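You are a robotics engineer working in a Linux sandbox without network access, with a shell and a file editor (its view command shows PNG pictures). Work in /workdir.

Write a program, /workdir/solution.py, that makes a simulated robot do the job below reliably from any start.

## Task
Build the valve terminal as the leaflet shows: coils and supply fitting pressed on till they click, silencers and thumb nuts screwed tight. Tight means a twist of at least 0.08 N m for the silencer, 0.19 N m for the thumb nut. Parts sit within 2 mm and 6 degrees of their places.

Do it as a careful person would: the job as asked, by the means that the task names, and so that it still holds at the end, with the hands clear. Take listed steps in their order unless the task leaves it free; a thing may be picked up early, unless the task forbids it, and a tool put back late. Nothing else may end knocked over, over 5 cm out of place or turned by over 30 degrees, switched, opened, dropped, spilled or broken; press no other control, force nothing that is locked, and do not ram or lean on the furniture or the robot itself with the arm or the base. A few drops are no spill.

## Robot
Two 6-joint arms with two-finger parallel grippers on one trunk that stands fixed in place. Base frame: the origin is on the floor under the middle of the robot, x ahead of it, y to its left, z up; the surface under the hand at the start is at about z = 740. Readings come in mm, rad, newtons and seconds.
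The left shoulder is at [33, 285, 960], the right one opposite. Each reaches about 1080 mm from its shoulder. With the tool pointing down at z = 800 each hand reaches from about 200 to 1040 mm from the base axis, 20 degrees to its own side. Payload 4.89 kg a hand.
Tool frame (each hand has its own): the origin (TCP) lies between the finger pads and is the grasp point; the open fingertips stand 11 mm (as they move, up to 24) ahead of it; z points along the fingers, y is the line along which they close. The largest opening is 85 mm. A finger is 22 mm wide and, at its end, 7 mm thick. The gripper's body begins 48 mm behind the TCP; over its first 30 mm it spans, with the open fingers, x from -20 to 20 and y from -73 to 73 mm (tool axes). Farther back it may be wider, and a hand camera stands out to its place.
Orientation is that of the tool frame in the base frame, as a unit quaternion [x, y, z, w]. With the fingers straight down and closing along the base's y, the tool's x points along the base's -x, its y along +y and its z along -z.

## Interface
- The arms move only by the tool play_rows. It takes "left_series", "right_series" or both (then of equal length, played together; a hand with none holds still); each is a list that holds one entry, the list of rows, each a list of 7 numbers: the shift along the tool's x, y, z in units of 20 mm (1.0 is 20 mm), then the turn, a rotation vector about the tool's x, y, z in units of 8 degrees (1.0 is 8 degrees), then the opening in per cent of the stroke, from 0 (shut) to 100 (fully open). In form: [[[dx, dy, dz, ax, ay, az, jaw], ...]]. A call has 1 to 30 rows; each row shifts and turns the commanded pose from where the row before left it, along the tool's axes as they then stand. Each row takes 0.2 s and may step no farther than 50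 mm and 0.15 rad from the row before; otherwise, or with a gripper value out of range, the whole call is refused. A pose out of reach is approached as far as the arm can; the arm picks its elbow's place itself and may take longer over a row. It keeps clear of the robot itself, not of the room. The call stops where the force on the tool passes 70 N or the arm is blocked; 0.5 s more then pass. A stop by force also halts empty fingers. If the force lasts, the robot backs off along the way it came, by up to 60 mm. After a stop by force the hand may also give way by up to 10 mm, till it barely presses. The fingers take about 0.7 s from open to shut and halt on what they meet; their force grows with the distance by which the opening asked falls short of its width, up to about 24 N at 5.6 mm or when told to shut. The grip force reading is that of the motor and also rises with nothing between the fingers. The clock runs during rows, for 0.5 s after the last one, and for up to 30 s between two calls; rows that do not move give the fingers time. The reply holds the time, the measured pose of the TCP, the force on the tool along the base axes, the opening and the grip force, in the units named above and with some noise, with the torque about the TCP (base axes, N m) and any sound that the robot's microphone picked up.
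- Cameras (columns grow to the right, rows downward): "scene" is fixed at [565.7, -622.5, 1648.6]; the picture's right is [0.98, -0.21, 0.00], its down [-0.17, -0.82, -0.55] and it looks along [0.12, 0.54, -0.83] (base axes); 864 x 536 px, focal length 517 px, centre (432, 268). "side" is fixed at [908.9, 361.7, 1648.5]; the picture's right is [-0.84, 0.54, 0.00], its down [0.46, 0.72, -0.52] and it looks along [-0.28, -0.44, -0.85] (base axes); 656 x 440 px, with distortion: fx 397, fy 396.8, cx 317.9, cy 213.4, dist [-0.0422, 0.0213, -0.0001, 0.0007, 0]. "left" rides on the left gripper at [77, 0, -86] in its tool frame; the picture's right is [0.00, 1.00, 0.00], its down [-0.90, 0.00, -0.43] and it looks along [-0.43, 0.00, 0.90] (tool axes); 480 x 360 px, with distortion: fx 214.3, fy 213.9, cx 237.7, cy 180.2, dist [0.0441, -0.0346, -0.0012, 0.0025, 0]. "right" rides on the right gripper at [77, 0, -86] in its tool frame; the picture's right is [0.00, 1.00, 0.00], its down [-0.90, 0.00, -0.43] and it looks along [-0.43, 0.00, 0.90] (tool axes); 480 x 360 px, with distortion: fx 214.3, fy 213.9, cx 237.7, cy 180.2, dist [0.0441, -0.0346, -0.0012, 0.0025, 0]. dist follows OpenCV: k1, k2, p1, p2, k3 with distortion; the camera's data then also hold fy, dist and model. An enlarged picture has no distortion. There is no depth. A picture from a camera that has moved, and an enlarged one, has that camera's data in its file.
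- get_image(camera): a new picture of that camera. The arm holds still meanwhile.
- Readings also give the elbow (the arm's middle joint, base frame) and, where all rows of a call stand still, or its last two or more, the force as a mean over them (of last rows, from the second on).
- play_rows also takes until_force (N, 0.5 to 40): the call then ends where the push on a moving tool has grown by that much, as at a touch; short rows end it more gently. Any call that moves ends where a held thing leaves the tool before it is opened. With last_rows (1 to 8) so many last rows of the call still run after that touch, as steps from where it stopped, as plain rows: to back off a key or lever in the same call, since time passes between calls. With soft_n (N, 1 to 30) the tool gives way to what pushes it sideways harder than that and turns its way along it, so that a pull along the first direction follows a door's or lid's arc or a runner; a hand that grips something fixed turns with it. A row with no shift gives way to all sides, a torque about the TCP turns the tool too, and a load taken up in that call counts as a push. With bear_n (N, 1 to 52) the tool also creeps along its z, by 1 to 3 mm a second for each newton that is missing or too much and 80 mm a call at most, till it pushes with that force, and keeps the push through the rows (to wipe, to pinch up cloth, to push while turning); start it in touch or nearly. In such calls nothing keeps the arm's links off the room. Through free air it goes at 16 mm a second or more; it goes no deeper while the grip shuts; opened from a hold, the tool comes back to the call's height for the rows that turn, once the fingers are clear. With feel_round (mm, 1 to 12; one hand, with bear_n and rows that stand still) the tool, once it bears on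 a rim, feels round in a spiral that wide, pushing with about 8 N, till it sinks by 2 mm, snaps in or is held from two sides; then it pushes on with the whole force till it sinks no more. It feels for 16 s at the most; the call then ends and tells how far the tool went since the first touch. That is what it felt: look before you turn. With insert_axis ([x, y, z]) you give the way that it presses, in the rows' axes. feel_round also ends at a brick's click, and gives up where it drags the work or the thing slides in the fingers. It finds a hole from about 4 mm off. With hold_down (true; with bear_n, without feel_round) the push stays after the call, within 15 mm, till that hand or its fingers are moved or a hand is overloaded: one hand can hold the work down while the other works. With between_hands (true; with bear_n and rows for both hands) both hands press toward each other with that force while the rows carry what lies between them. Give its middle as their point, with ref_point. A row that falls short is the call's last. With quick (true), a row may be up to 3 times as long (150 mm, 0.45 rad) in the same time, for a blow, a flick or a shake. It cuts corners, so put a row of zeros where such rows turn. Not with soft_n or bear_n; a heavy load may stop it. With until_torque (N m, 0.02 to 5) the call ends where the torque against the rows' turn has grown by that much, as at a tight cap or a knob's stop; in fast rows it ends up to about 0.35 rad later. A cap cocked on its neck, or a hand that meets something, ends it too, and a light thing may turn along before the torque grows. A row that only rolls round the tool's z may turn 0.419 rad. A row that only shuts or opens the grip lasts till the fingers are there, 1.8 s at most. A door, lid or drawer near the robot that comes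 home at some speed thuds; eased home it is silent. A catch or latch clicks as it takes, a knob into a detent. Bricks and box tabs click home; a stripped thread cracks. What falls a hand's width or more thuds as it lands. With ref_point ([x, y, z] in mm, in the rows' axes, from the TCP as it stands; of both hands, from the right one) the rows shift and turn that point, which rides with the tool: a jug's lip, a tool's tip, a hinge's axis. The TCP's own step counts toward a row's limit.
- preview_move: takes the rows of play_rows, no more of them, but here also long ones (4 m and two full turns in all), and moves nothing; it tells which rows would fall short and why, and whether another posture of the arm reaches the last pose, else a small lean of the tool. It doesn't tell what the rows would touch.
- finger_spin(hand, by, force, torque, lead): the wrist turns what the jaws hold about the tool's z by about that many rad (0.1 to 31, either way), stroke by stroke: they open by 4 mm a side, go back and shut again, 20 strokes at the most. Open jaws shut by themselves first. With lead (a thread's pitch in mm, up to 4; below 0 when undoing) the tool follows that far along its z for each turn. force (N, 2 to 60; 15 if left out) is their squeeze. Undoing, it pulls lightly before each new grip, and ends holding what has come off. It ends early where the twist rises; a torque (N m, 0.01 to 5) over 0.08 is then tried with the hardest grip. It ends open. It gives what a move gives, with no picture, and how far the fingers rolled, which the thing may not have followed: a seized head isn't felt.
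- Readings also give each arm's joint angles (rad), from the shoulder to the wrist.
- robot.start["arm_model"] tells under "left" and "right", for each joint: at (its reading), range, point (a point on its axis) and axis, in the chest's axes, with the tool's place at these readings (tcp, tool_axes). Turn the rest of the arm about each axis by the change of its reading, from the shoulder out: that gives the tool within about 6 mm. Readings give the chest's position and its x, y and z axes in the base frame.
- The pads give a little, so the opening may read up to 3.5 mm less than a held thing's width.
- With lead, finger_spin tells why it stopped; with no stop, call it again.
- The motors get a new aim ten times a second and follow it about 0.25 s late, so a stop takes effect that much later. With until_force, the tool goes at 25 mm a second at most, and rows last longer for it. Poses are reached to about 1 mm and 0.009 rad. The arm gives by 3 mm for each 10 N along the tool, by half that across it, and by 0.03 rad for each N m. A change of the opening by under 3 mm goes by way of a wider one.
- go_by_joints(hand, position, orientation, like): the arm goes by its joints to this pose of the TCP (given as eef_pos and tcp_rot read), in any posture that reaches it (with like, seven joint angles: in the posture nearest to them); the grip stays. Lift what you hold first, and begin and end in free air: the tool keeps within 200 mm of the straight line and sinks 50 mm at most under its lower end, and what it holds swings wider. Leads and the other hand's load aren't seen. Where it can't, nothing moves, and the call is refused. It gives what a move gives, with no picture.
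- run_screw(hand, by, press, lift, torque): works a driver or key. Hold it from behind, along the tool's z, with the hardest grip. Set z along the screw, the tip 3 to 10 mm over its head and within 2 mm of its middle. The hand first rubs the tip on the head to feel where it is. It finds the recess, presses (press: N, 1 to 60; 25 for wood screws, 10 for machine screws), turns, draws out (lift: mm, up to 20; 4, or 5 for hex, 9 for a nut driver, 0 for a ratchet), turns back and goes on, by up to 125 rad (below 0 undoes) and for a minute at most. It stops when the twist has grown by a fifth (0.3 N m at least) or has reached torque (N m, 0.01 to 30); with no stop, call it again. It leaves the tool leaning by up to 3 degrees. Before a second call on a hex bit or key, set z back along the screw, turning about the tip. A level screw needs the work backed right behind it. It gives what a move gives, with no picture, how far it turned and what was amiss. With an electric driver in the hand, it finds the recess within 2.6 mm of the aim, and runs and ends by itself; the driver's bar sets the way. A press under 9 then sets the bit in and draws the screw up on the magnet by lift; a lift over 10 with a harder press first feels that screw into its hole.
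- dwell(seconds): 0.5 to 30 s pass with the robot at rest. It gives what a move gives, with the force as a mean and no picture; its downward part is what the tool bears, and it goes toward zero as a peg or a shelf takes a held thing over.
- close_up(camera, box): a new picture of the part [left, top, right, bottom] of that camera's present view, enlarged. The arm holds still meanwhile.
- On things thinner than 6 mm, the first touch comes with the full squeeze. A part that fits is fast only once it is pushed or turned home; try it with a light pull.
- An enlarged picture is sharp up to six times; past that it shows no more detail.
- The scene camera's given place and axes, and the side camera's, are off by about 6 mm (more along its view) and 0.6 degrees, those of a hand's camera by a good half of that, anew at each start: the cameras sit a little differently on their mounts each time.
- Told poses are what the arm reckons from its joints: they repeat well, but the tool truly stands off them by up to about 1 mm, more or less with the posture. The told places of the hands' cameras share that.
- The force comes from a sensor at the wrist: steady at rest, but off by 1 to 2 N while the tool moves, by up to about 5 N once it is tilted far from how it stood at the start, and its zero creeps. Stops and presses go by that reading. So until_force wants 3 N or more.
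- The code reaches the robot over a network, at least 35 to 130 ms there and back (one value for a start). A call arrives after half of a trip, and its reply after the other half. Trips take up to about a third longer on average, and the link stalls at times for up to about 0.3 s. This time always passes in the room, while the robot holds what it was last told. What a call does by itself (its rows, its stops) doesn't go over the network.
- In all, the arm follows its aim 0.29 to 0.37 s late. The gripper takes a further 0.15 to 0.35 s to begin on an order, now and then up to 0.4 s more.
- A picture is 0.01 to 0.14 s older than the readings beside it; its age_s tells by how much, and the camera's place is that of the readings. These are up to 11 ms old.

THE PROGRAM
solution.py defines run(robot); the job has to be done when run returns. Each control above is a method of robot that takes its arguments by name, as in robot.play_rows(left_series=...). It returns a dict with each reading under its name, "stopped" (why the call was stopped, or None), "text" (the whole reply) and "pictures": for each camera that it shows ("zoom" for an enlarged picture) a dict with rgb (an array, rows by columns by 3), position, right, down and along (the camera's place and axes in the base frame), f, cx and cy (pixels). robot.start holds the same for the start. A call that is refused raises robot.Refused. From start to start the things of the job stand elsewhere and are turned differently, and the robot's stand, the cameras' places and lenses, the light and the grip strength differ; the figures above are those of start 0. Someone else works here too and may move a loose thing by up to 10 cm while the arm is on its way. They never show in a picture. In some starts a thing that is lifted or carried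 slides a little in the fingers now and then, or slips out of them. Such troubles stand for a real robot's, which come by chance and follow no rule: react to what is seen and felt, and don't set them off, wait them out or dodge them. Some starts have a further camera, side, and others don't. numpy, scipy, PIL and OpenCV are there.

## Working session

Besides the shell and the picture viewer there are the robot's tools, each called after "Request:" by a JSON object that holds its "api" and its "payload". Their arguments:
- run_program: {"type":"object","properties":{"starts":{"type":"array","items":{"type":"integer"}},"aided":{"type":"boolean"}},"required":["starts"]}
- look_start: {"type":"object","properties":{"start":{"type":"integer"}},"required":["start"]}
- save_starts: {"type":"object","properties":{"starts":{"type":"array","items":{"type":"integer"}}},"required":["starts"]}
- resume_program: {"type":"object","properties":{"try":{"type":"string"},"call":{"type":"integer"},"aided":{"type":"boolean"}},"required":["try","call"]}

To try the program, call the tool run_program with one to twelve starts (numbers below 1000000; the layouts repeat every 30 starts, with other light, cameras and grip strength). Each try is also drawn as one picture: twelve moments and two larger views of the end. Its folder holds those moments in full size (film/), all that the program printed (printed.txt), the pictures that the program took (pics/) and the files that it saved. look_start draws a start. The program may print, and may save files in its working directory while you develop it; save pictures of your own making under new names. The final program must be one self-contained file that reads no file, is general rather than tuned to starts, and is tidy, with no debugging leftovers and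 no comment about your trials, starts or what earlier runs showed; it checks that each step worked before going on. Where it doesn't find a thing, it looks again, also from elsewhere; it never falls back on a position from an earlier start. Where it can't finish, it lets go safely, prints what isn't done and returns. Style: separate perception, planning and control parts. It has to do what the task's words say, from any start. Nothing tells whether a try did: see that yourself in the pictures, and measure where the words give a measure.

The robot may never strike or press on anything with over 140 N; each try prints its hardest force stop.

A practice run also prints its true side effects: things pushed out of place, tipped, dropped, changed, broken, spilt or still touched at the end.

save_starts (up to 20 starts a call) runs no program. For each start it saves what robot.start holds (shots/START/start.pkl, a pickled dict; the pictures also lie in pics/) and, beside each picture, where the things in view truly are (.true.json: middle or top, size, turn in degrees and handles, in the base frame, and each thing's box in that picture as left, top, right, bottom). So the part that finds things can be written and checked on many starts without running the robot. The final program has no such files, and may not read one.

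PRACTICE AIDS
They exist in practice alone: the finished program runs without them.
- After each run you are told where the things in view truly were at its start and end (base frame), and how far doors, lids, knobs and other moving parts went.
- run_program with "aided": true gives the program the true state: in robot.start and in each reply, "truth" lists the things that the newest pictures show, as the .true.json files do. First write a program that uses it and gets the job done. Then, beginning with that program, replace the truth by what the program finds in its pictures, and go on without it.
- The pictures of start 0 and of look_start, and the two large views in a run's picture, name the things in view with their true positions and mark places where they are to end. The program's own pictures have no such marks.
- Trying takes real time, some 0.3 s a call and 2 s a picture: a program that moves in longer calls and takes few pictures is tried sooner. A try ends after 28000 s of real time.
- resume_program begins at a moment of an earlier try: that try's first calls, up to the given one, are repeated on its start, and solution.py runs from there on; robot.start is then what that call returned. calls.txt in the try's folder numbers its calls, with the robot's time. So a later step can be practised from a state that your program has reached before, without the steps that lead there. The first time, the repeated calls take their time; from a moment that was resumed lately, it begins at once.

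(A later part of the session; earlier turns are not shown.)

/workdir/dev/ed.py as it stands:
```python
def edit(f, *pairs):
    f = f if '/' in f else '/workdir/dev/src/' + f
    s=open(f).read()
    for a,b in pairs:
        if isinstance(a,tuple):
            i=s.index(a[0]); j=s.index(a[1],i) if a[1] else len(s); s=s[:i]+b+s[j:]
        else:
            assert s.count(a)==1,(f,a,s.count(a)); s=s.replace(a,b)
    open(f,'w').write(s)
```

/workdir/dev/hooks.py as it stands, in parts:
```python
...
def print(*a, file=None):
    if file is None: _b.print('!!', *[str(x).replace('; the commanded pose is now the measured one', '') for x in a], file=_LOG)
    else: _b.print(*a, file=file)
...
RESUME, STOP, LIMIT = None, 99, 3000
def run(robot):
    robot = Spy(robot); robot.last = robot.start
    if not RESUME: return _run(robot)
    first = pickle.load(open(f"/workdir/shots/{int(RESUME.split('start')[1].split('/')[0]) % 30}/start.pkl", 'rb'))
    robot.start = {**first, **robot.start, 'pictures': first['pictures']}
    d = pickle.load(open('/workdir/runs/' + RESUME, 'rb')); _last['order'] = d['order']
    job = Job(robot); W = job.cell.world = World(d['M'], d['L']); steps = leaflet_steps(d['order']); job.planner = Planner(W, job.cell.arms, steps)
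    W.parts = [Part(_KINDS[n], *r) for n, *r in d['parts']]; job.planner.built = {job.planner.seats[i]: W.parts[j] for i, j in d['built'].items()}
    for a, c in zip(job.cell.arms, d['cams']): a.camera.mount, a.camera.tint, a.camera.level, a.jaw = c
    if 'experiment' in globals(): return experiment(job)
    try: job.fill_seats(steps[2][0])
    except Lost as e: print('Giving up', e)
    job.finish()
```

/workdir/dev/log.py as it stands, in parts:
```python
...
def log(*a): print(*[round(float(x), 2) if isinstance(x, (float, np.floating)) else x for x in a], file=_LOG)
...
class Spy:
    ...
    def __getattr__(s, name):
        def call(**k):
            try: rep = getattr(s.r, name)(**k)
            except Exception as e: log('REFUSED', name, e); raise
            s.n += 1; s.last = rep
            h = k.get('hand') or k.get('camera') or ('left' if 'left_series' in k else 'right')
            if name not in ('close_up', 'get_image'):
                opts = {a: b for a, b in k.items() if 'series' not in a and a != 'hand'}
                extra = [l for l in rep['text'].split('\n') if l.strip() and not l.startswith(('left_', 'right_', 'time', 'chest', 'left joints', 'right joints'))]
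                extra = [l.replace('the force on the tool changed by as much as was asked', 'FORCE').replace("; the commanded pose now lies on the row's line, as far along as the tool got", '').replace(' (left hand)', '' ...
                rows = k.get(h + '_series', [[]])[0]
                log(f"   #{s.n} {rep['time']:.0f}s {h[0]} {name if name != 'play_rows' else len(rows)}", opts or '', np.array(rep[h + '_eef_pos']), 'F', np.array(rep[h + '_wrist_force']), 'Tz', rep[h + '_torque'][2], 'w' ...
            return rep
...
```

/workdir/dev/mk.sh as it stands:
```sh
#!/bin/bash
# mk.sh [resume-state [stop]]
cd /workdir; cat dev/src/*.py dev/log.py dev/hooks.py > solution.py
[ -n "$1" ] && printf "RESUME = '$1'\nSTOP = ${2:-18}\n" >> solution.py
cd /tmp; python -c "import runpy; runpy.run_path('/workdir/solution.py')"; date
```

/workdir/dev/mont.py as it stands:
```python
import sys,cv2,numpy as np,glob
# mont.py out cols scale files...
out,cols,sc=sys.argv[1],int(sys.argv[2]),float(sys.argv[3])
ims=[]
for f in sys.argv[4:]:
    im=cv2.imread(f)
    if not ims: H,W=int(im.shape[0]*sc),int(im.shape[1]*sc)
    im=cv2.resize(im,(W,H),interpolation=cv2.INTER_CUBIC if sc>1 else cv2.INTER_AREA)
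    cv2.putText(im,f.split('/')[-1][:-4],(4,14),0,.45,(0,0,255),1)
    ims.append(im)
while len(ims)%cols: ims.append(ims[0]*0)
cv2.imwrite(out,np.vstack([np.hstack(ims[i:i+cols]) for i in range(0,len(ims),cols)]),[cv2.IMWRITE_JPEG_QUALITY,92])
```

Request:
{"api": "run_program", "payload": {"starts": [1,2,3,4,5,7], "aided": true}}

```text
start 1: the program crashed; ended at 94 s after 57 calls; force stops 0; side effects: none; picture: runs/012_start1/film.png
truly, at the start (base frame, mm): seal plate middle [583.0, 334.0, 742.0], turned -78.0 degrees; blue valve middle [640.0, -67.0, 760.0], turned 157.0 degrees; seal plate middle [596.0, 255.0, 753.0], turned -100.0 degrees; red valve middle [859.0, 272.0, 760.0], turned -114.0 degrees; seal plate middle [715.0, 198.0, 742.0], turned -72.0 degrees; gold valve middle [834.0, 12.0, 760.0], turned -10.0 degrees; seal plate middle [550.0, 143.0, 744.0], turned -91.0 degrees; blue valve middle [865.0, 180.0, 760.0], turned -121.0 degrees; clamp bar middle [560.0, -64.0, 750.0], turned -104.0 degrees; solenoid coil middle [840.0, -285.0, 754.0], turned 17.0 degrees; solenoid coil middle [540.0, -385.0, 754.0], turned 102.0 degrees; solenoid coil middle [656.0, -356.0, 754.0], turned 100.0 degrees; solenoid coil middle [838.0, -354.0, 754.0], turned -122.0 degrees; silencer middle [747.0, -316.0, 761.0], turned 171.0 degrees; thumb nut middle [826.0, -209.0, 747.0], turned 33.0 degrees; silencer middle [708.0, -297.0, 761.0], turned 121.0 degrees
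truly, at the end (base frame, mm): seal plate middle [583.0, 334.0, 742.0], turned -78.0 degrees; blue valve middle [640.0, -67.0, 760.0], turned 157.0 degrees; seal plate middle [596.0, 255.0, 753.0], turned -100.0 degrees; red valve middle [859.0, 272.0, 760.0], turned -114.0 degrees; seal plate middle [715.0, 198.0, 742.0], turned -72.0 degrees; gold valve middle [834.0, 12.0, 760.0], turned -10.0 degrees; seal plate middle [550.0, 143.0, 744.0], turned -91.0 degrees; blue valve middle [865.0, 180.0, 760.0], turned -121.0 degrees; clamp bar middle [560.0, -64.0, 750.0], turned -104.0 degrees; solenoid coil middle [840.0, -285.0, 754.0], turned 17.0 degrees; solenoid coil middle [540.0, -385.0, 754.0], turned 102.0 degrees; solenoid coil middle [656.0, -356.0, 754.0], turned 100.0 degrees; solenoid coil middle [838.0, -354.0, 754.0], turned -122.0 degrees; silencer middle [747.0, -316.0, 761.0], turned 171.0 degrees; thumb nut middle [826.0, -209.0, 747.0], turned 33.0 degrees; silencer middle [708.0, -297.0, 761.0], turned 121.0 degrees
Traceback (most recent call last):
  File "solution.py", line 2064, in run
    job.build()
    ~~~~~~~~~^^
  File "solution.py", line 2037, in build
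    self.fill_seats(first_valve=steps[2][0])
    ~~~~~~~~~~~~~~~^^^^^^^^^^^^^^^^^^^^^^^^^
  File "solution.py", line 2048, in fill_seats
    self.attempt(partial(self.advance, seat))
    ~~~~~~~~~~~~^^^^^^^^^^^^^^^^^^^^^^^^^^^^^
  File "solution.py", line 2111, in f
    c = before(*a, **k) if before else None
        ~~~~~~^^^^^^^^^
  File "solution.py", line 2162, in _before
    _dump(job)
    ~~~~~^^^^^
  File "solution.py", line 2159, in _dump
    log(f'== call {job.robot.n} built {len(job.planner.built)} sim {job.robot.last["time"]:.0f}s real {_time.time() - job.robot.t0:.0f}s cpu {_time.process_time():.0f}s')
                                                                    ~~~~~~~~~~~~~~^^^^^^^^
KeyError: 'time'

During handling of the above exception, another exception occurred:

Traceback (most recent call last):
  File "solution.py", line 2171, in run
    if not RESUME: return _run(robot)
                          ~~~~^^^^^^^
  File "solution.py", line 2068, in run
    job.finish()
    ~~~~~~~~~~^^
  File "solution.py", line 2111, in f
    c = before(*a, **k) if before else None
        ~~~~~~^^^^^^^^^
  File "solution.py", line 2159, in _dump
    log(f'== call {job.robot.n} built {len(job.planner.built)} sim {job.robot.last["time"]:.0f}s real {_time.time() - job.robot.t0:.0f}s cpu {_time.process_time():.0f}s')
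                                                                    ~~~~~~~~~~~~~~^^^^^^^^
KeyError: 'time'

start 2: the program crashed; ended at 92 s after 57 calls; force stops 0; side effects: none; picture: runs/012_start2/film.png
truly, at the start (base frame, mm): seal plate middle [679.0, 427.0, 742.0], turned -55.0 degrees; blue valve middle [664.0, 261.0, 760.0], turned -14.0 degrees; seal plate middle [737.0, 320.0, 742.0], turned -61.0 degrees; red valve middle [563.0, 503.0, 760.0], turned -86.0 degrees; seal plate middle [579.0, 333.0, 753.0], turned -89.0 degrees; gold valve middle [774.0, 385.0, 760.0], turned -104.0 degrees; seal plate middle [559.0, 261.0, 742.0], turned -97.0 degrees; blue valve middle [765.0, 507.0, 760.0], turned -55.0 degrees; clamp bar middle [583.0, 95.0, 754.0], turned -90.0 degrees; solenoid coil middle [829.0, 121.0, 754.0], turned 14.0 degrees; solenoid coil middle [881.0, -232.0, 754.0], turned -27.0 degrees; solenoid coil middle [767.0, -160.0, 754.0], turned -15.0 degrees; solenoid coil middle [818.0, -57.0, 754.0], turned -31.0 degrees; silencer middle [649.0, 121.0, 761.0], turned 10.0 degrees; thumb nut middle [675.0, -125.0, 747.0], turned 66.0 degrees; silencer middle [544.0, -3.0, 761.0], turned -119.0 degrees
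truly, at the end (base frame, mm): seal plate middle [679.0, 427.0, 742.0], turned -55.0 degrees; blue valve middle [664.0, 261.0, 760.0], turned -14.0 degrees; seal plate middle [737.0, 320.0, 742.0], turned -61.0 degrees; red valve middle [563.0, 503.0, 760.0], turned -86.0 degrees; seal plate middle [579.0, 333.0, 753.0], turned -89.0 degrees; gold valve middle [774.0, 385.0, 760.0], turned -104.0 degrees; seal plate middle [559.0, 261.0, 742.0], turned -97.0 degrees; blue valve middle [765.0, 507.0, 760.0], turned -55.0 degrees; clamp bar middle [583.0, 95.0, 754.0], turned -90.0 degrees; solenoid coil middle [829.0, 121.0, 754.0], turned 14.0 degrees; solenoid coil middle [881.0, -232.0, 754.0], turned -27.0 degrees; solenoid coil middle [767.0, -160.0, 754.0], turned -15.0 degrees; solenoid coil middle [818.0, -57.0, 754.0], turned -31.0 degrees; silencer middle [649.0, 121.0, 761.0], turned 10.0 degrees; thumb nut middle [675.0, -125.0, 747.0], turned 66.0 degrees; silencer middle [544.0, -3.0, 761.0], turned -119.0 degrees
Traceback (most recent call last):
  File "solution.py", line 2064, in run
    job.build()
    ~~~~~~~~~^^
  File "solution.py", line 2037, in build
    self.fill_seats(first_valve=steps[2][0])
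    ~~~~~~~~~~~~~~~^^^^^^^^^^^^^^^^^^^^^^^^^
  File "solution.py", line 2048, in fill_seats
    self.attempt(partial(self.advance, seat))
    ~~~~~~~~~~~~^^^^^^^^^^^^^^^^^^^^^^^^^^^^^
  File "solution.py", line 2111, in f
    c = before(*a, **k) if before else None
        ~~~~~~^^^^^^^^^
  File "solution.py", line 2162, in _before
    _dump(job)
    ~~~~~^^^^^
  File "solution.py", line 2159, in _dump
    log(f'== call {job.robot.n} built {len(job.planner.built)} sim {job.robot.last["time"]:.0f}s real {_time.time() - job.robot.t0:.0f}s cpu {_time.process_time():.0f}s')
                                                                    ~~~~~~~~~~~~~~^^^^^^^^
KeyError: 'time'

During handling of the above exception, another exception occurred:

Traceback (most recent call last):
  File "solution.py", line 2171, in run
    if not RESUME: return _run(robot)
                          ~~~~^^^^^^^
  File "solution.py", line 2068, in run
    job.finish()
    ~~~~~~~~~~^^
  File "solution.py", line 2111, in f
    c = before(*a, **k) if before else None
        ~~~~~~^^^^^^^^^
  File "solution.py", line 2159, in _dump
    log(f'== call {job.robot.n} built {len(job.planner.built)} sim {job.robot.last["time"]:.0f}s real {_time.time() - job.robot.t0:.0f}s cpu {_time.process_time():.0f}s')
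                                                                    ~~~~~~~~~~~~~~^^^^^^^^
KeyError: 'time'

start 3: the program crashed; ended at 93 s after 56 calls; force stops 0; side effects: none; picture: runs/012_start3/film.png
truly, at the start (base frame, mm): seal plate middle [731.0, 199.0, 742.0], turned -68.0 degrees; blue valve middle [782.0, 106.0, 760.0], turned 89.0 degrees; seal plate middle [598.0, 224.0, 742.0], turned -93.0 degrees; red valve middle [880.0, 301.0, 760.0], turned -124.0 degrees; seal plate middle [601.0, 158.0, 744.0], turned -96.0 degrees; gold valve middle [884.0, -26.0, 760.0], turned -45.0 degrees; seal plate middle [761.0, 148.0, 742.0], turned -89.0 degrees; blue valve middle [875.0, 202.0, 760.0], turned -137.0 degrees; clamp bar middle [636.0, -103.0, 754.0], turned -88.0 degrees; solenoid coil middle [899.0, -266.0, 754.0], turned 8.0 degrees; solenoid coil middle [891.0, -134.0, 754.0], turned -51.0 degrees; solenoid coil middle [844.0, -370.0, 754.0], turned 77.0 degrees; solenoid coil middle [837.0, -425.0, 754.0], turned 99.0 degrees; silencer middle [871.0, -194.0, 761.0], turned -116.0 degrees; thumb nut middle [739.0, -379.0, 747.0], turned 3.0 degrees; silencer middle [850.0, -283.0, 761.0], turned 148.0 degrees
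truly, at the end (base frame, mm): seal plate middle [731.0, 199.0, 742.0], turned -68.0 degrees; blue valve middle [782.0, 106.0, 760.0], turned 89.0 degrees; seal plate middle [598.0, 224.0, 742.0], turned -93.0 degrees; red valve middle [880.0, 301.0, 760.0], turned -124.0 degrees; seal plate middle [601.0, 158.0, 744.0], turned -96.0 degrees; gold valve middle [884.0, -26.0, 760.0], turned -45.0 degrees; seal plate middle [761.0, 148.0, 742.0], turned -89.0 degrees; blue valve middle [875.0, 202.0, 760.0], turned -137.0 degrees; clamp bar middle [636.0, -103.0, 754.0], turned -88.0 degrees; solenoid coil middle [899.0, -266.0, 754.0], turned 8.0 degrees; solenoid coil middle [891.0, -134.0, 754.0], turned -51.0 degrees; solenoid coil middle [844.0, -370.0, 754.0], turned 77.0 degrees; solenoid coil middle [837.0, -425.0, 754.0], turned 99.0 degrees; silencer middle [871.0, -194.0, 761.0], turned -116.0 degrees; thumb nut middle [739.0, -379.0, 747.0], turned 3.0 degrees; silencer middle [850.0, -283.0, 761.0], turned 148.0 degrees
Traceback (most recent call last):
  File "solution.py", line 2064, in run
    job.build()
    ~~~~~~~~~^^
  File "solution.py", line 2037, in build
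    self.fill_seats(first_valve=steps[2][0])
    ~~~~~~~~~~~~~~~^^^^^^^^^^^^^^^^^^^^^^^^^
  File "solution.py", line 2048, in fill_seats
    self.attempt(partial(self.advance, seat))
    ~~~~~~~~~~~~^^^^^^^^^^^^^^^^^^^^^^^^^^^^^
  File "solution.py", line 2111, in f
    c = before(*a, **k) if before else None
        ~~~~~~^^^^^^^^^
  File "solution.py", line 2162, in _before
    _dump(job)
    ~~~~~^^^^^
  File "solution.py", line 2159, in _dump
    log(f'== call {job.robot.n} built {len(job.planner.built)} sim {job.robot.last["time"]:.0f}s real {_time.time() - job.robot.t0:.0f}s cpu {_time.process_time():.0f}s')
                                                                    ~~~~~~~~~~~~~~^^^^^^^^
KeyError: 'time'

During handling of the above exception, another exception occurred:

Traceback (most recent call last):
  File "solution.py", line 2171, in run
    if not RESUME: return _run(robot)
                          ~~~~^^^^^^^
  File "solution.py", line 2068, in run
    job.finish()
    ~~~~~~~~~~^^
  File "solution.py", line 2111, in f
    c = before(*a, **k) if before else None
        ~~~~~~^^^^^^^^^
  File "solution.py", line 2159, in _dump
    log(f'== call {job.robot.n} built {len(job.planner.built)} sim {job.robot.last["time"]:.0f}s real {_time.time() - job.robot.t0:.0f}s cpu {_time.process_time():.0f}s')
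                                                                    ~~~~~~~~~~~~~~^^^^^^^^
KeyError: 'time'

start 4: the program crashed; ended at 93 s after 57 calls; force stops 0; side effects: none; picture: runs/012_start4/film.png
truly, at the start (base frame, mm): seal plate middle [677.0, 357.0, 742.0], turned -113.0 degrees; blue valve middle [706.0, 258.0, 760.0], turned -170.0 degrees; seal plate middle [601.0, 299.0, 753.0], turned -90.0 degrees; red valve middle [811.0, 226.0, 760.0], turned 166.0 degrees; seal plate middle [575.0, 240.0, 752.0], turned -84.0 degrees; gold valve middle [516.0, 325.0, 760.0], turned 171.0 degrees; seal plate middle [643.0, 142.0, 742.0], turned -102.0 degrees; blue valve middle [893.0, 372.0, 760.0], turned 146.0 degrees; clamp bar middle [557.0, 3.0, 743.0], turned -90.0 degrees; solenoid coil middle [691.0, -350.0, 754.0], turned 131.0 degrees; solenoid coil middle [784.0, -238.0, 754.0], turned -53.0 degrees; solenoid coil middle [670.0, -201.0, 754.0], turned -116.0 degrees; solenoid coil middle [865.0, -176.0, 754.0], turned -36.0 degrees; silencer middle [851.0, -294.0, 761.0], turned 73.0 degrees; thumb nut middle [519.0, -148.0, 747.0], turned 29.0 degrees; silencer middle [951.0, -215.0, 761.0], turned -115.0 degrees
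truly, at the end (base frame, mm): seal plate middle [677.0, 357.0, 742.0], turned -113.0 degrees; blue valve middle [706.0, 258.0, 760.0], turned -170.0 degrees; seal plate middle [601.0, 299.0, 753.0], turned -90.0 degrees; red valve middle [811.0, 226.0, 760.0], turned 166.0 degrees; seal plate middle [575.0, 240.0, 752.0], turned -84.0 degrees; gold valve middle [516.0, 325.0, 760.0], turned 171.0 degrees; seal plate middle [643.0, 142.0, 742.0], turned -102.0 degrees; blue valve middle [893.0, 372.0, 760.0], turned 146.0 degrees; clamp bar middle [557.0, 3.0, 743.0], turned -90.0 degrees; solenoid coil middle [691.0, -350.0, 754.0], turned 131.0 degrees; solenoid coil middle [784.0, -238.0, 754.0], turned -53.0 degrees; solenoid coil middle [670.0, -201.0, 754.0], turned -116.0 degrees; solenoid coil middle [865.0, -176.0, 754.0], turned -36.0 degrees; silencer middle [851.0, -294.0, 761.0], turned 73.0 degrees; thumb nut middle [519.0, -148.0, 747.0], turned 29.0 degrees; silencer middle [951.0, -215.0, 761.0], turned -115.0 degrees
Traceback (most recent call last):
  File "solution.py", line 2064, in run
    job.build()
    ~~~~~~~~~^^
  File "solution.py", line 2037, in build
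    self.fill_seats(first_valve=steps[2][0])
    ~~~~~~~~~~~~~~~^^^^^^^^^^^^^^^^^^^^^^^^^
  File "solution.py", line 2048, in fill_seats
    self.attempt(partial(self.advance, seat))
    ~~~~~~~~~~~~^^^^^^^^^^^^^^^^^^^^^^^^^^^^^
  File "solution.py", line 2111, in f
    c = before(*a, **k) if before else None
        ~~~~~~^^^^^^^^^
  File "solution.py", line 2162, in _before
    _dump(job)
    ~~~~~^^^^^
  File "solution.py", line 2159, in _dump
    log(f'== call {job.robot.n} built {len(job.planner.built)} sim {job.robot.last["time"]:.0f}s real {_time.time() - job.robot.t0:.0f}s cpu {_time.process_time():.0f}s')
                                                                    ~~~~~~~~~~~~~~^^^^^^^^
KeyError: 'time'

During handling of the above exception, another exception occurred:

Traceback (most recent call last):
  File "solution.py", line 2171, in run
    if not RESUME: return _run(robot)
                          ~~~~^^^^^^^
  File "solution.py", line 2068, in run
    job.finish()
    ~~~~~~~~~~^^
  File "solution.py", line 2111, in f
    c = before(*a, **k) if before else None
        ~~~~~~^^^^^^^^^
  File "solution.py", line 2159, in _dump
    log(f'== call {job.robot.n} built {len(job.planner.built)} sim {job.robot.last["time"]:.0f}s real {_time.time() - job.robot.t0:.0f}s cpu {_time.process_time():.0f}s')
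                                                                    ~~~~~~~~~~~~~~^^^^^^^^
KeyError: 'time'

start 5: the program crashed; ended at 95 s after 57 calls; force stops 0; side effects: none; picture: runs/012_start5/film.png
truly, at the start (base frame, mm): seal plate middle [729.0, 339.0, 742.0], turned -90.0 degrees; blue valve middle [664.0, 423.0, 760.0], turned 31.0 degrees; seal plate middle [580.0, 330.0, 753.0], turned -89.0 degrees; red valve middle [809.0, 262.0, 760.0], turned 83.0 degrees; seal plate middle [676.0, 222.0, 742.0], turned -68.0 degrees; gold valve middle [816.0, 168.0, 760.0], turned -4.0 degrees; seal plate middle [596.0, 207.0, 753.0], turned -101.0 degrees; blue valve middle [649.0, 117.0, 760.0], turned -28.0 degrees; clamp bar middle [574.0, 11.0, 754.0], turned -90.0 degrees; solenoid coil middle [661.0, -262.0, 754.0], turned -109.0 degrees; solenoid coil middle [764.0, -294.0, 754.0], turned -79.0 degrees; solenoid coil middle [845.0, 57.0, 754.0], turned -92.0 degrees; solenoid coil middle [852.0, -132.0, 754.0], turned -24.0 degrees; silencer middle [655.0, -179.0, 761.0], turned 3.0 degrees; thumb nut middle [818.0, -51.0, 747.0], turned -103.0 degrees; silencer middle [860.0, -265.0, 761.0], turned 152.0 degrees
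truly, at the end (base frame, mm): seal plate middle [729.0, 339.0, 742.0], turned -90.0 degrees; blue valve middle [664.0, 423.0, 760.0], turned 31.0 degrees; seal plate middle [580.0, 330.0, 753.0], turned -89.0 degrees; red valve middle [809.0, 262.0, 760.0], turned 83.0 degrees; seal plate middle [676.0, 222.0, 742.0], turned -68.0 degrees; gold valve middle [816.0, 168.0, 760.0], turned -4.0 degrees; seal plate middle [596.0, 207.0, 753.0], turned -101.0 degrees; blue valve middle [649.0, 117.0, 760.0], turned -28.0 degrees; clamp bar middle [574.0, 11.0, 754.0], turned -90.0 degrees; solenoid coil middle [661.0, -262.0, 754.0], turned -109.0 degrees; solenoid coil middle [764.0, -294.0, 754.0], turned -79.0 degrees; solenoid coil middle [845.0, 57.0, 754.0], turned -92.0 degrees; solenoid coil middle [852.0, -132.0, 754.0], turned -24.0 degrees; silencer middle [655.0, -179.0, 761.0], turned 3.0 degrees; thumb nut middle [818.0, -51.0, 747.0], turned -103.0 degrees; silencer middle [860.0, -265.0, 761.0], turned 152.0 degrees
Traceback (most recent call last):
  File "solution.py", line 2064, in run
    job.build()
    ~~~~~~~~~^^
  File "solution.py", line 2037, in build
    self.fill_seats(first_valve=steps[2][0])
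    ~~~~~~~~~~~~~~~^^^^^^^^^^^^^^^^^^^^^^^^^
  File "solution.py", line 2048, in fill_seats
    self.attempt(partial(self.advance, seat))
    ~~~~~~~~~~~~^^^^^^^^^^^^^^^^^^^^^^^^^^^^^
  File "solution.py", line 2111, in f
    c = before(*a, **k) if before else None
        ~~~~~~^^^^^^^^^
  File "solution.py", line 2162, in _before
    _dump(job)
    ~~~~~^^^^^
  File "solution.py", line 2159, in _dump
    log(f'== call {job.robot.n} built {len(job.planner.built)} sim {job.robot.last["time"]:.0f}s real {_time.time() - job.robot.t0:.0f}s cpu {_time.process_time():.0f}s')
                                                                    ~~~~~~~~~~~~~~^^^^^^^^
KeyError: 'time'

During handling of the above exception, another exception occurred:

Traceback (most recent call last):
  File "solution.py", line 2171, in run
    if not RESUME: return _run(robot)
                          ~~~~^^^^^^^
  File "solution.py", line 2068, in run
    job.finish()
    ~~~~~~~~~~^^
  File "solution.py", line 2111, in f
    c = before(*a, **k) if before else None
        ~~~~~~^^^^^^^^^
  File "solution.py", line 2159, in _dump
    log(f'== call {job.robot.n} built {len(job.planner.built)} sim {job.robot.last["time"]:.0f}s real {_time.time() - job.robot.t0:.0f}s cpu {_time.process_time():.0f}s')
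                                                                    ~~~~~~~~~~~~~~^^^^^^^^
KeyError: 'time'

start 7: the program crashed; ended at 92 s after 57 calls; force stops 0; side effects: none; picture: runs/012_start7/film.png
truly, at the start (base frame, mm): seal plate middle [476.0, 258.0, 752.0], turned -84.0 degrees; blue valve middle [747.0, 192.0, 760.0], turned 78.0 degrees; seal plate middle [616.0, 100.0, 742.0], turned -95.0 degrees; red valve middle [604.0, 211.0, 760.0], turned -125.0 degrees; seal plate middle [489.0, 53.0, 742.0], turned -92.0 degrees; gold valve middle [419.0, -83.0, 760.0], turned 169.0 degrees; seal plate middle [521.0, 98.0, 752.0], turned -88.0 degrees; blue valve middle [659.0, 306.0, 760.0], turned 67.0 degrees; clamp bar middle [542.0, -135.0, 743.0], turned -86.0 degrees; solenoid coil middle [760.0, -408.0, 754.0], turned 95.0 degrees; solenoid coil middle [608.0, -416.0, 754.0], turned 64.0 degrees; solenoid coil middle [661.0, -408.0, 754.0], turned 20.0 degrees; solenoid coil middle [636.0, -480.0, 754.0], turned -100.0 degrees; silencer middle [516.0, -272.0, 761.0], turned 180.0 degrees; thumb nut middle [691.0, -148.0, 747.0], turned -118.0 degrees; silencer middle [426.0, -295.0, 761.0], turned 86.0 degrees
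truly, at the end (base frame, mm): seal plate middle [476.0, 258.0, 752.0], turned -84.0 degrees; blue valve middle [747.0, 192.0, 760.0], turned 78.0 degrees; seal plate middle [616.0, 100.0, 742.0], turned -95.0 degrees; red valve middle [604.0, 211.0, 760.0], turned -125.0 degrees; seal plate middle [489.0, 53.0, 742.0], turned -92.0 degrees; gold valve middle [419.0, -83.0, 760.0], turned 169.0 degrees; seal plate middle [521.0, 98.0, 752.0], turned -88.0 degrees; blue valve middle [659.0, 306.0, 760.0], turned 67.0 degrees; clamp bar middle [542.0, -135.0, 743.0], turned -86.0 degrees; solenoid coil middle [760.0, -408.0, 754.0], turned 95.0 degrees; solenoid coil middle [608.0, -416.0, 754.0], turned 64.0 degrees; solenoid coil middle [661.0, -408.0, 754.0], turned 20.0 degrees; solenoid coil middle [636.0, -480.0, 754.0], turned -100.0 degrees; silencer middle [516.0, -272.0, 761.0], turned 180.0 degrees; thumb nut middle [691.0, -148.0, 747.0], turned -118.0 degrees; silencer middle [426.0, -295.0, 761.0], turned 86.0 degrees
Traceback (most recent call last):
  File "solution.py", line 2064, in run
    job.build()
    ~~~~~~~~~^^
  File "solution.py", line 2037, in build
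    self.fill_seats(first_valve=steps[2][0])
    ~~~~~~~~~~~~~~~^^^^^^^^^^^^^^^^^^^^^^^^^
  File "solution.py", line 2048, in fill_seats
    self.attempt(partial(self.advance, seat))
    ~~~~~~~~~~~~^^^^^^^^^^^^^^^^^^^^^^^^^^^^^
  File "solution.py", line 2111, in f
    c = before(*a, **k) if before else None
        ~~~~~~^^^^^^^^^
  File "solution.py", line 2162, in _before
    _dump(job)
    ~~~~~^^^^^
  File "solution.py", line 2159, in _dump
    log(f'== call {job.robot.n} built {len(job.planner.built)} sim {job.robot.last["time"]:.0f}s real {_time.time() - job.robot.t0:.0f}s cpu {_time.process_time():.0f}s')
                                                                    ~~~~~~~~~~~~~~^^^^^^^^
KeyError: 'time'

During handling of the above exception, another exception occurred:

Traceback (most recent call last):
  File "solution.py", line 2171, in run
    if not RESUME: return _run(robot)
                          ~~~~^^^^^^^
  File "solution.py", line 2068, in run
    job.finish()
    ~~~~~~~~~~^^
  File "solution.py", line 2111, in f
    c = before(*a, **k) if before else None
        ~~~~~~^^^^^^^^^
  File "solution.py", line 2159, in _dump
    log(f'== call {job.robot.n} built {len(job.planner.built)} sim {job.robot.last["time"]:.0f}s real {_time.time() - job.robot.t0:.0f}s cpu {_time.process_time():.0f}s')
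                                                                    ~~~~~~~~~~~~~~^^^^^^^^
KeyError: 'time'
```

```bash
cd /workdir/dev; python - <<'E'
from ed import edit
edit('/workdir/dev/log.py', ("s.n += 1; s.last = rep\n", "s.n += 1; s.last = {**s.last, **rep}\n"))
edit('/workdir/dev/hooks.py', ("def run(robot):\n    robot = Spy(robot)", "def run(robot):\n    try: _dev(robot)\n    except Exception: log('CRASH', traceback.format_exc()); _b.print('CRASH')\ndef _dev(robot):\n    robot = Spy(robot)"))
E
./mk.sh; cd ..; for s in 1 2 3 4 5 7; do grep -v '^   #' runs/012_start$s/log.txt | grep survey; done
```

```text
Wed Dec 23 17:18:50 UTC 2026
survey 18
survey 18
survey 18
survey 18
survey 18
survey 18
```

Request:
{"api": "run_program", "payload": {"starts": [1,4], "aided": true}}

```text
start 1: the program ran to its end; ended at 1282 s after 486 calls; force stops 0; side effects: none; picture: runs/013_start1/film.png
truly, at the start (base frame, mm): seal plate middle [583.0, 334.0, 742.0], turned -78.0 degrees; blue valve middle [640.0, -67.0, 760.0], turned 157.0 degrees; seal plate middle [596.0, 255.0, 753.0], turned -100.0 degrees; red valve middle [859.0, 272.0, 760.0], turned -114.0 degrees; seal plate middle [715.0, 198.0, 742.0], turned -72.0 degrees; gold valve middle [834.0, 12.0, 760.0], turned -10.0 degrees; seal plate middle [550.0, 143.0, 744.0], turned -91.0 degrees; blue valve middle [865.0, 180.0, 760.0], turned -121.0 degrees; clamp bar middle [560.0, -64.0, 750.0], turned -104.0 degrees; solenoid coil middle [840.0, -285.0, 754.0], turned 17.0 degrees; solenoid coil middle [540.0, -385.0, 754.0], turned 102.0 degrees; solenoid coil middle [656.0, -356.0, 754.0], turned 100.0 degrees; solenoid coil middle [838.0, -354.0, 754.0], turned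 -122.0 degrees; silencer middle [747.0, -316.0, 761.0], turned 171.0 degrees; thumb nut middle [826.0, -209.0, 747.0], turned 33.0 degrees; silencer middle [708.0, -297.0, 761.0], turned 121.0 degrees
truly, at the end (base frame, mm): seal plate middle [722.0, 1.0, 766.0], turned -90.0 degrees; blue valve middle [640.0, -67.0, 760.0], turned 157.0 degrees; seal plate middle [596.0, 255.0, 753.0], turned -100.0 degrees; red valve middle [680.0, -277.0, 760.0], turned -90.0 degrees; seal plate middle [715.0, 198.0, 742.0], turned -72.0 degrees; gold valve middle [837.0, 35.0, 760.0], turned -120.0 degrees; seal plate middle [722.0, -36.0, 766.0], turned -90.0 degrees; blue valve middle [620.0, -193.0, 760.0], turned -120.0 degrees; clamp bar middle [560.0, -64.0, 750.0], turned -104.0 degrees; solenoid coil middle [840.0, -285.0, 754.0], turned 17.0 degrees; solenoid coil middle [540.0, -385.0, 754.0], turned 102.0 degrees; solenoid coil middle [656.0, -356.0, 754.0], turned 100.0 degrees; solenoid coil middle [838.0, -354.0, 754.0], turned -122.0 degrees; silencer middle [750.0, 82.0, 785.0], turned 153.0 degrees; thumb nut middle [826.0, -209.0, 747.0], turned 33.0 degrees; silencer middle [750.0, -192.0, 785.0], turned -59.0 degrees

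start 4: the program ran to its end; ended at 1390 s after 456 calls; force stops 0; side effects: none; picture: runs/013_start4/film.png
truly, at the start (base frame, mm): seal plate middle [677.0, 357.0, 742.0], turned -113.0 degrees; blue valve middle [706.0, 258.0, 760.0], turned -170.0 degrees; seal plate middle [601.0, 299.0, 753.0], turned -90.0 degrees; red valve middle [811.0, 226.0, 760.0], turned 166.0 degrees; seal plate middle [575.0, 240.0, 752.0], turned -84.0 degrees; gold valve middle [516.0, 325.0, 760.0], turned 171.0 degrees; seal plate middle [643.0, 142.0, 742.0], turned -102.0 degrees; blue valve middle [893.0, 372.0, 760.0], turned 146.0 degrees; clamp bar middle [557.0, 3.0, 743.0], turned -90.0 degrees; solenoid coil middle [691.0, -350.0, 754.0], turned 131.0 degrees; solenoid coil middle [784.0, -238.0, 754.0], turned -53.0 degrees; solenoid coil middle [670.0, -201.0, 754.0], turned -116.0 degrees; solenoid coil middle [865.0, -176.0, 754.0], turned -36.0 degrees; silencer middle [851.0, -294.0, 761.0], turned 73.0 degrees; thumb nut middle [519.0, -148.0, 747.0], turned 29.0 degrees; silencer middle [951.0, -215.0, 761.0], turned -115.0 degrees
truly, at the end (base frame, mm): seal plate middle [722.0, 51.0, 766.0], turned 90.0 degrees; blue valve middle [736.0, 52.0, 789.0], turned -89.0 degrees; seal plate middle [722.0, 14.0, 766.0], turned -89.0 degrees; red valve middle [736.0, 14.0, 789.0], turned -89.0 degrees; seal plate middle [722.0, -62.0, 766.0], turned -90.0 degrees; gold valve middle [736.0, -24.0, 789.0], turned -90.0 degrees; seal plate middle [722.0, -24.0, 766.0], turned -90.0 degrees; blue valve middle [736.0, -62.0, 789.0], turned -90.0 degrees; clamp bar middle [719.0, -5.0, 802.0], turned -90.0 degrees; solenoid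 coil middle [768.0, -62.0, 797.0], turned -89.0 degrees; solenoid coil middle [768.0, 14.0, 797.0], turned -89.0 degrees; solenoid coil middle [768.0, 53.0, 797.0], turned -89.0 degrees; solenoid coil middle [768.0, -24.0, 797.0], turned -90.0 degrees; silencer middle [750.0, 132.0, 785.0], turned 34.0 degrees; thumb nut middle [720.0, -105.0, 812.0], turned -118.0 degrees; silencer middle [750.0, -142.0, 785.0], turned -148.0 degrees
```

```bash
cd /workdir; grep -v '^   #' runs/013_start1/log.txt | cut -c1-190 | head -120
```

```text
calibrated right [721.68 -54.88 762.68] [-3.39 -3.37  5.02  0.19  0.36  0.28] 0.84
order (5, 6, 7, 5)
calibrated left [722.17 -54.56 763.45] [-2.23  0.36  2.55 -0.12  0.08 -0.08] 0.88
survey 18
== call 57 built 0 sim 94s real 75s cpu 18s
look d1 supply fitting[ 617. -170.  753.]t0s0.83 moved [  0.2  -0.3   0.    0.   -0.  -24.7] True
pick supply fitting right final w 14 28.0 lean 0 cost 1 
hold d2 [-0.2 -0.   0.1  0.  -0.  -0.3] 0.7
base d3 [-0.  -0.   0.1  0.   0.1  0. ] 0.84
in supply fitting True [0.5 0.  0.7] calls 3
base d4 [0.3 0.1 0.1 0.  0.1 0.2] 0.86
confirm d5 supply fitting [-0.1  0.3  0.  -0.   0.   6.1] 0.69
== call 76 built 1 sim 141s real 103s cpu 20s
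look d6 silencer[ 707. -297.  761.]t0s0.69 moved [-0.2 -3.  -0.   0.  -0.   2.3] True
pick silencer right final w 16 30.0 lean 0 cost 1 
hold d7 [-2.1 -0.3  6.4  1.   6.5 -0.3] 0.48
base d8 [ 0.2 -0.2  0.  -0.1  0.1  0. ] 0.87
in silencer True [-0.5  0.2  1.9] calls 5
!! Trouble: the silencer didn't get tight
review d9 [749.  82.] 2 1s GONE silencer
== call 106 built 1 sim 198s real 138s cpu 25s
review d10 [750.  82.] 2 1s silencer[834. 120. 748.]t90s0.57
look d11 silencer[ 747. -316.  761.]t0s0.74 moved [ -0.1  -0.3   0.1   0.   -0.  -32.8] True
pick silencer right final w 16 30.0 lean 0 cost 1 
hold d12 [-1.1  0.2  0.  -0.8 -2.1 -0.1] 0.37
base d13 [ 0.1 -0.2  0.2 -0.   0.1  0. ] 0.9
in silencer True [-0.4 -0.3  3.9] calls 2
base d14 [ 0.1 -0.4 -0.1 -0.1  0.1 -0.1] 0.88
confirm d15 silencer [-0.2  0.1 -0.   0.  -0.  56.3] 0.62
== call 139 built 2 sim 350s real 224s cpu 30s
look d16 silencer[835. 120. 748.]t90s0.67 moved [ 1.2 -0.1 -0.   0.  -0.   0.7] True
pick silencer left relay to [ 639. -204.  748.] tilt 90 w 16 30.0 lean 0 cost 1 
hold d17 [-0.3  0.1  0.  -0.   1.2 -0. ] 0.69
== call 157 built 2 sim 394s real 256s cpu 35s
look d18 silencer[ 622. -193.  748.]t90s0.51 moved [ 0.3  0.4 -0.4 -0.2  0.1  0.4] True
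pick silencer left relay to [ 621. -193.  740.] tilt 0 w 16 30.0 lean 30 cost 12 
hold d19 [-0.  -0.   0.1 -0.   0.9  0.1] 0.87
== call 171 built 2 sim 428s real 283s cpu 40s
look d20 silencer[ 620. -194.  761.]t0s0.63 moved [-1.4 -0.5 -0.   0.  -0.  22. ] True
pick silencer right final w 16 30.0 lean 0 cost 1 
hold d21 [-1.7  0.   4.   0.1  2.9 -0. ] 0.47
base d22 [-0.1  0.2  0.4  0.1  0.1  0. ] 0.74
in silencer True [ 1.9  0.7 -0.1] calls 4
base d23 [-0.1  0.2  0.   0.   0.1  0. ] 0.77
confirm d24 silencer [ -0.   -0.4  -0.   -0.   -0.  -23.3] 0.54
== call 202 built 3 sim 576s real 371s cpu 45s
look d25 seal plate[583. 334. 742.]t0s0.91 moved [ 0.2 -0.  -0.8 -0.1 -0.3 -0.2] True
pick seal plate left final w 58 72.0 lean 0 cost 3 
hold d26 [ 1.  -0.1  0.1  0.2  0.9  0.3] 0.85
base d27 [ 0.4 -0.4  0.4 -0.  -0.  -0. ] 0.93
in seal plate True [0.3 0.9 2. ] calls 6
base d28 [ 0.4 -0.1  0.3 -0.1  0.1 -0. ] 0.86
confirm d29 seal plate [-0.2 -0.2  0.8 -0.1 -0.1  0.1] 0.9
== call 224 built 4 sim 616s real 395s cpu 47s
look d30 seal plate[549. 129. 758.]t3s0.76 moved [0. 0. 0. 0. 0. 0.] False
!! Trouble: the seal plate isn't where it was
review d31 [549. 129.] 2 2s seal plate[714. 196. 752.]t20s0.91
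== call 232 built 4 sim 632s real 407s cpu 51s
look d32 seal plate[551. 143. 743.]t5s0.90 moved [ 0.7 -0.2  0.   0.  -0.  -0.2] True
pick seal plate left final w 20 34.0 lean 5 cost 7 
hold d33 [-0.2  0.  -0.1 -2.1 -0.7 -0.1] 0.94
base d34 [ 0.8  0.1  0.5  0.  -0.   0. ] 0.91
in seal plate True [-0.1 -0.1  0.8] calls 5
base d35 [ 0.7 -0.   0.2  0.   0.   0. ] 0.86
confirm d36 seal plate [-0.8 -0.   1.1 -0.1  0.2 -0.1] 0.94
== call 252 built 5 sim 666s real 431s cpu 53s
look d37 seal plate[715. 199. 743.]t1s0.87 moved [  0.6   1.9  -8.9 -12.2  15.7   1.6] True
!! Trouble: there is no way to grasp the seal plate
review d38 [709. 192.] 2 1s
== call 260 built 5 sim 684s real 443s cpu 56s
look d39 blue valve[866. 180. 759.]t0s0.83 moved [-0.1 -0.7 -0.  -0.3  0.2 -0. ] True
pick blue valve left relay to [ 607. -185.  740.] tilt 0 w 20 34.0 lean 0 cost 0 
hold d40 [-0.1 -0.1 -0.1 -0.  -0.1  0. ] 0.9
== call 275 built 5 sim 726s real 476s cpu 66s
look d41 red valve[860. 273. 759.]t0s0.83 moved [-0.1 -1.1 -0.2 -0.6  0.1  0.1] True
pick red valve left relay to [521.  83. 740.] tilt 0 w 20 34.0 lean 0 cost 0 
hold d42 [ 1.   0.2  3.1 -0.2  2.5  0.2] 0.84
== call 291 built 5 sim 767s real 509s cpu 76s
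look d43 red valve[536.  82. 759.]t0s0.82 moved [-0.2 -0.2 -1.   0.3 -0.3  0. ] True
pick red valve right relay to [ 665. -277.  740.] tilt 0 w 20 34.0 lean 0 cost 1 
hold d44 [-0.9  0.  -0.  -0.1 -0.1  0.2] 0.84
== call 307 built 5 sim 812s real 544s cpu 87s
look d45 gold valve[833.  13. 759.]t0s0.81 moved [-0.3  0.8  0.5  0.5  0.2 -0.2] True
pick gold valve right relay to [817.  58. 740.] tilt 0 w 20 34.0 lean 0 cost 2 
hold d46 [-0.5  0.2 -0.   0.   0.   0.1] 0.75
== call 324 built 5 sim 852s real 574s cpu 97s
look d47 gold valve[824.  71. 759.]t0s0.74 moved [-0.2 -0.3 -0.3  0.2 -0.   0. ] True
pick gold valve right relay to [835.   4. 740.] tilt 0 w 20 34.0 lean 0 cost 4 
hold d48 [-0.4 -0.  -0.  -0.1  0.   0.2] 0.86
== call 339 built 5 sim 887s real 602s cpu 106s
look d49 gold valve[848.  11. 759.]t0s0.83 moved [-0.2 -0.5 -0.1  0.1 -0.   0.4] True
pick gold valve right relay to [817.  58. 740.] tilt 0 w 20 34.0 lean 0 cost 2 
hold d50 [-0.5  0.1 -0.  -0.1  0.  -0.1] 0.76
== call 353 built 5 sim 921s real 629s cpu 116s
look d51 gold valve[825.  71. 759.]t0s0.75 moved [-0.4 -1.  -0.4  0.1 -0.1 -0.1] True
pick gold valve right relay to [835.   4. 740.] tilt 0 w 20 34.0 lean 0 cost 4 
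!! Trouble: the right hand didn't get to its place (stopped in row 8 (right hand): the held thing left the tool)
review d52 [841.  31.] 2 2s
stray gold valve[854.  52. 748.]t89s0.66 37s
== call 366 built 5 sim 955s real 695s cpu 164s
look d53 gold valve[855.  51. 749.]t90s0.72 moved [ 0.7 -0.5  1.7  0.8  1.3  0.3] True
pick gold valve left relay to [859. -13. 750.] tilt 90 w 79 85.0 lean 1 cost 14 
hold d54 [ 0.   0.   0.   0.3  0.1 -0. ] 0.71
== call 381 built 5 sim 1022s real 735s cpu 173s
look d55 gold valve[848. -37. 749.]t90s0.60 moved [-0.6  0.4  0.1  0.5  0.9 -0.5] True
pick gold valve left relay to [823.  43. 740.] tilt 0 w 79 85.0 lean 40 cost 30 
hold d56 [ 1.9 -0.5  0.6  0.2  4.8 -1. ] 0.7
== call 395 built 5 sim 1063s real 766s cpu 184s
look d57 gold valve[838.  36. 759.]t0s0.80 moved [ 0.7  0.7 -1.1  0.3 -0.3  0.3] True
pick gold valve left relay to [835. -29. 740.] tilt 0 w 20 34.0 lean 0 cost 0 
hold d58 [-1.   0.1 -0.1  0.1 -0.7 -0.1] 0.89
== call 409 built 5 sim 1100s real 795s cpu 195s
look d59 gold valve[848. -36. 760.]t0s0.83 moved [-1.1  0.2  0.6  0.   0.1  0.3] True
pick gold valve left relay to [823.  43. 740.] tilt 0 w 20 34.0 lean 0 cost 3 
hold d60 [ 0.5  0.   0.1 -0.1  0.7 -0.2] 0.88
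== call 423 built 5 sim 1134s real 823s cpu 205s
look d61 gold valve[838.  35. 759.]t0s0.82 moved [ 0.  -0.5 -0.9 -0.1  0.1 -0. ] True
pick gold valve left relay to [835. -29. 740.] tilt 0 w 20 34.0 lean 0 cost 0 
hold d62 [-0.2 -0.  -0.   0.1 -0.2  0.2] 0.89
== call 440 built 5 sim 1171s real 851s cpu 215s
```

```bash
cd /workdir; grep -E '^(!!|review|stray|CRASH)' runs/013_start4/log.txt | cut -c1-190; tail -3 runs/013_start4/log.txt | cut -c1-150; grep == runs/013_start4/log.txt | tail -1
```

```text
!! The valve terminal is built.
== call 455 built 18 sim 1385s real 941s cpu 89s
   #456 1390s r 17  [ 448.5 -518.8 1049.6] F [-0.5  0.3 -0.2] Tz -0.01 w 40.9 
!! The valve terminal is built.
== call 455 built 18 sim 1385s real 941s cpu 89s
```

```bash
cd /workdir; sed -n '/look d6 /,/review d9/p' runs/013_start1/log.txt | cut -c1-230; R=runs/013_start1; python dev/mont.py v/a.png 3 0.6 $R/d007_hold.jpg $R/d012_hold.jpg $R/d021_hold.jpg $R/d008_base.jpg $R/d030_look.jpg $R/d006_look.jpg
```

```text
look d6 silencer[ 707. -297.  761.]t0s0.69 moved [-0.2 -3.  -0.   0.  -0.   2.3] True
pick silencer right final w 16 30.0 lean 0 cost 1 
   #80 152s r 4  [ 707.3 -297.   824.9] F [ 0.1 -0.1 -0.3] Tz 0.02 w 29.6 
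   #81 154s r 5 {'until_force': 8} [ 706.9 -296.7  812.9] F [0.8 0.2 0.5] Tz 0.0 w 29.6 
   #82 157s r 11 {'until_force': 5} [ 706.4 -296.3  787.2] F [0.3 0.1 0.1] Tz 0.0 w 29.6 
   #83 158s r 1  [ 706.4 -296.3  787.3] F [ 0.5 -0.2  0.5] Tz -0.01 w 16.0 
   #84 160s r 4  [ 706.4 -296.3  817.4] F [ 0.1  0.3 -1.1] Tz -0.01 w 16.0 
   #85 164s r 15  [749.6  82.  877.9] F [ 0.1  0.6 -0.1] Tz -0.02 w 16.0 
   #86 167s r 14 {'until_force': 8} [749.7  82.2 826.1] F [ 0.3 -0.2 -1.3] Tz 0.0 w 16.0 
hold d7 [-2.1 -0.3  6.4  1.   6.5 -0.3] 0.48
base d8 [ 0.2 -0.2  0.  -0.1  0.1  0. ] 0.87
   #89 169s r 3  [743.4  77.  825.4] F [0.9 0.  0.2] Tz 0.0 w 16.0 
   #90 170s r 2  [743.5  77.2 824.3] F [ 0.2  0.4 -0.2] Tz -0.01 w 16.0 
   #91 171s r 2  [742.5  77.6 825.4] F [ 1.1 -0.7 -0.7] Tz 0.0 w 16.0 
   #92 172s r 2  [743.3  77.  825.6] F [ 0.  -0.4 -0.7] Tz 0.01 w 16.0 
   #93 175s r 11 {'until_force': 4} [742.6  77.6 817. ] F [ 0.4 -0.5  0.4] Tz 0.0 w 16.0 stopped in row 9: FORCE
in silencer True [-0.5  0.2  1.9] calls 5
   #94 177s r 1  [742.6  77.6 817. ] F [ 0.3  0.2 -0.6] Tz -0.02 w 23.7 
   #95 178s r 2  [749.6  82.  816.5] F [ 0.1 -0.5 -0.5] Tz -0.02 w 23.7 
   #96 179s r 2  [750.8  81.4 817.8] F [ 0.8  0.  -0.2] Tz -0.02 w 23.7 
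   #97 180s r 2  [748.8  82.3 816.5] F [ 0.3 -0.2 -0.7] Tz 0.0 w 23.7 
   #98 181s r 2  [749.9  81.8 817.4] F [ 0.   0.3 -0.2] Tz 0.0 w 23.7 
   #99 184s r finger_spin {'by': 31, 'force': 20, 'torque': 0.135, 'lead': 1.0} [749.8  81.8 817.4] F [ 0.2  0.1 -0.3] Tz 0.0 w 0.0 fingers rolled: 0.0 / strokes: 0 / stopped: the jaws are shut, and hold nothing
   #100 185s r 1  [749.8  81.8 817.4] F [ 0.3 -0.3  0. ] Tz -0.01 w 1.9 
   #101 187s r 5  [749.4  81.5 867.5] F [ 0.8 -0.2 -0.7] Tz -0.03 w 1.9 
!! Trouble: the silencer didn't get tight
   #102 189s r 5  [749.5  81.9 907.1] F [ 0.7 -0.1 -0.4] Tz -0.03 w 1.9 
   #103 194s r 15  [757.6  72.7 926. ] F [ 0.2 -0.4 -0.5] Tz -0.02 w 85.1 
   #105 198s r 18  [757.1  90.2 926.3] F [-0.2  0.  -0.5] Tz 0.0 w 85.1 
review d9 [749.  82.] 2 1s GONE silencer
```

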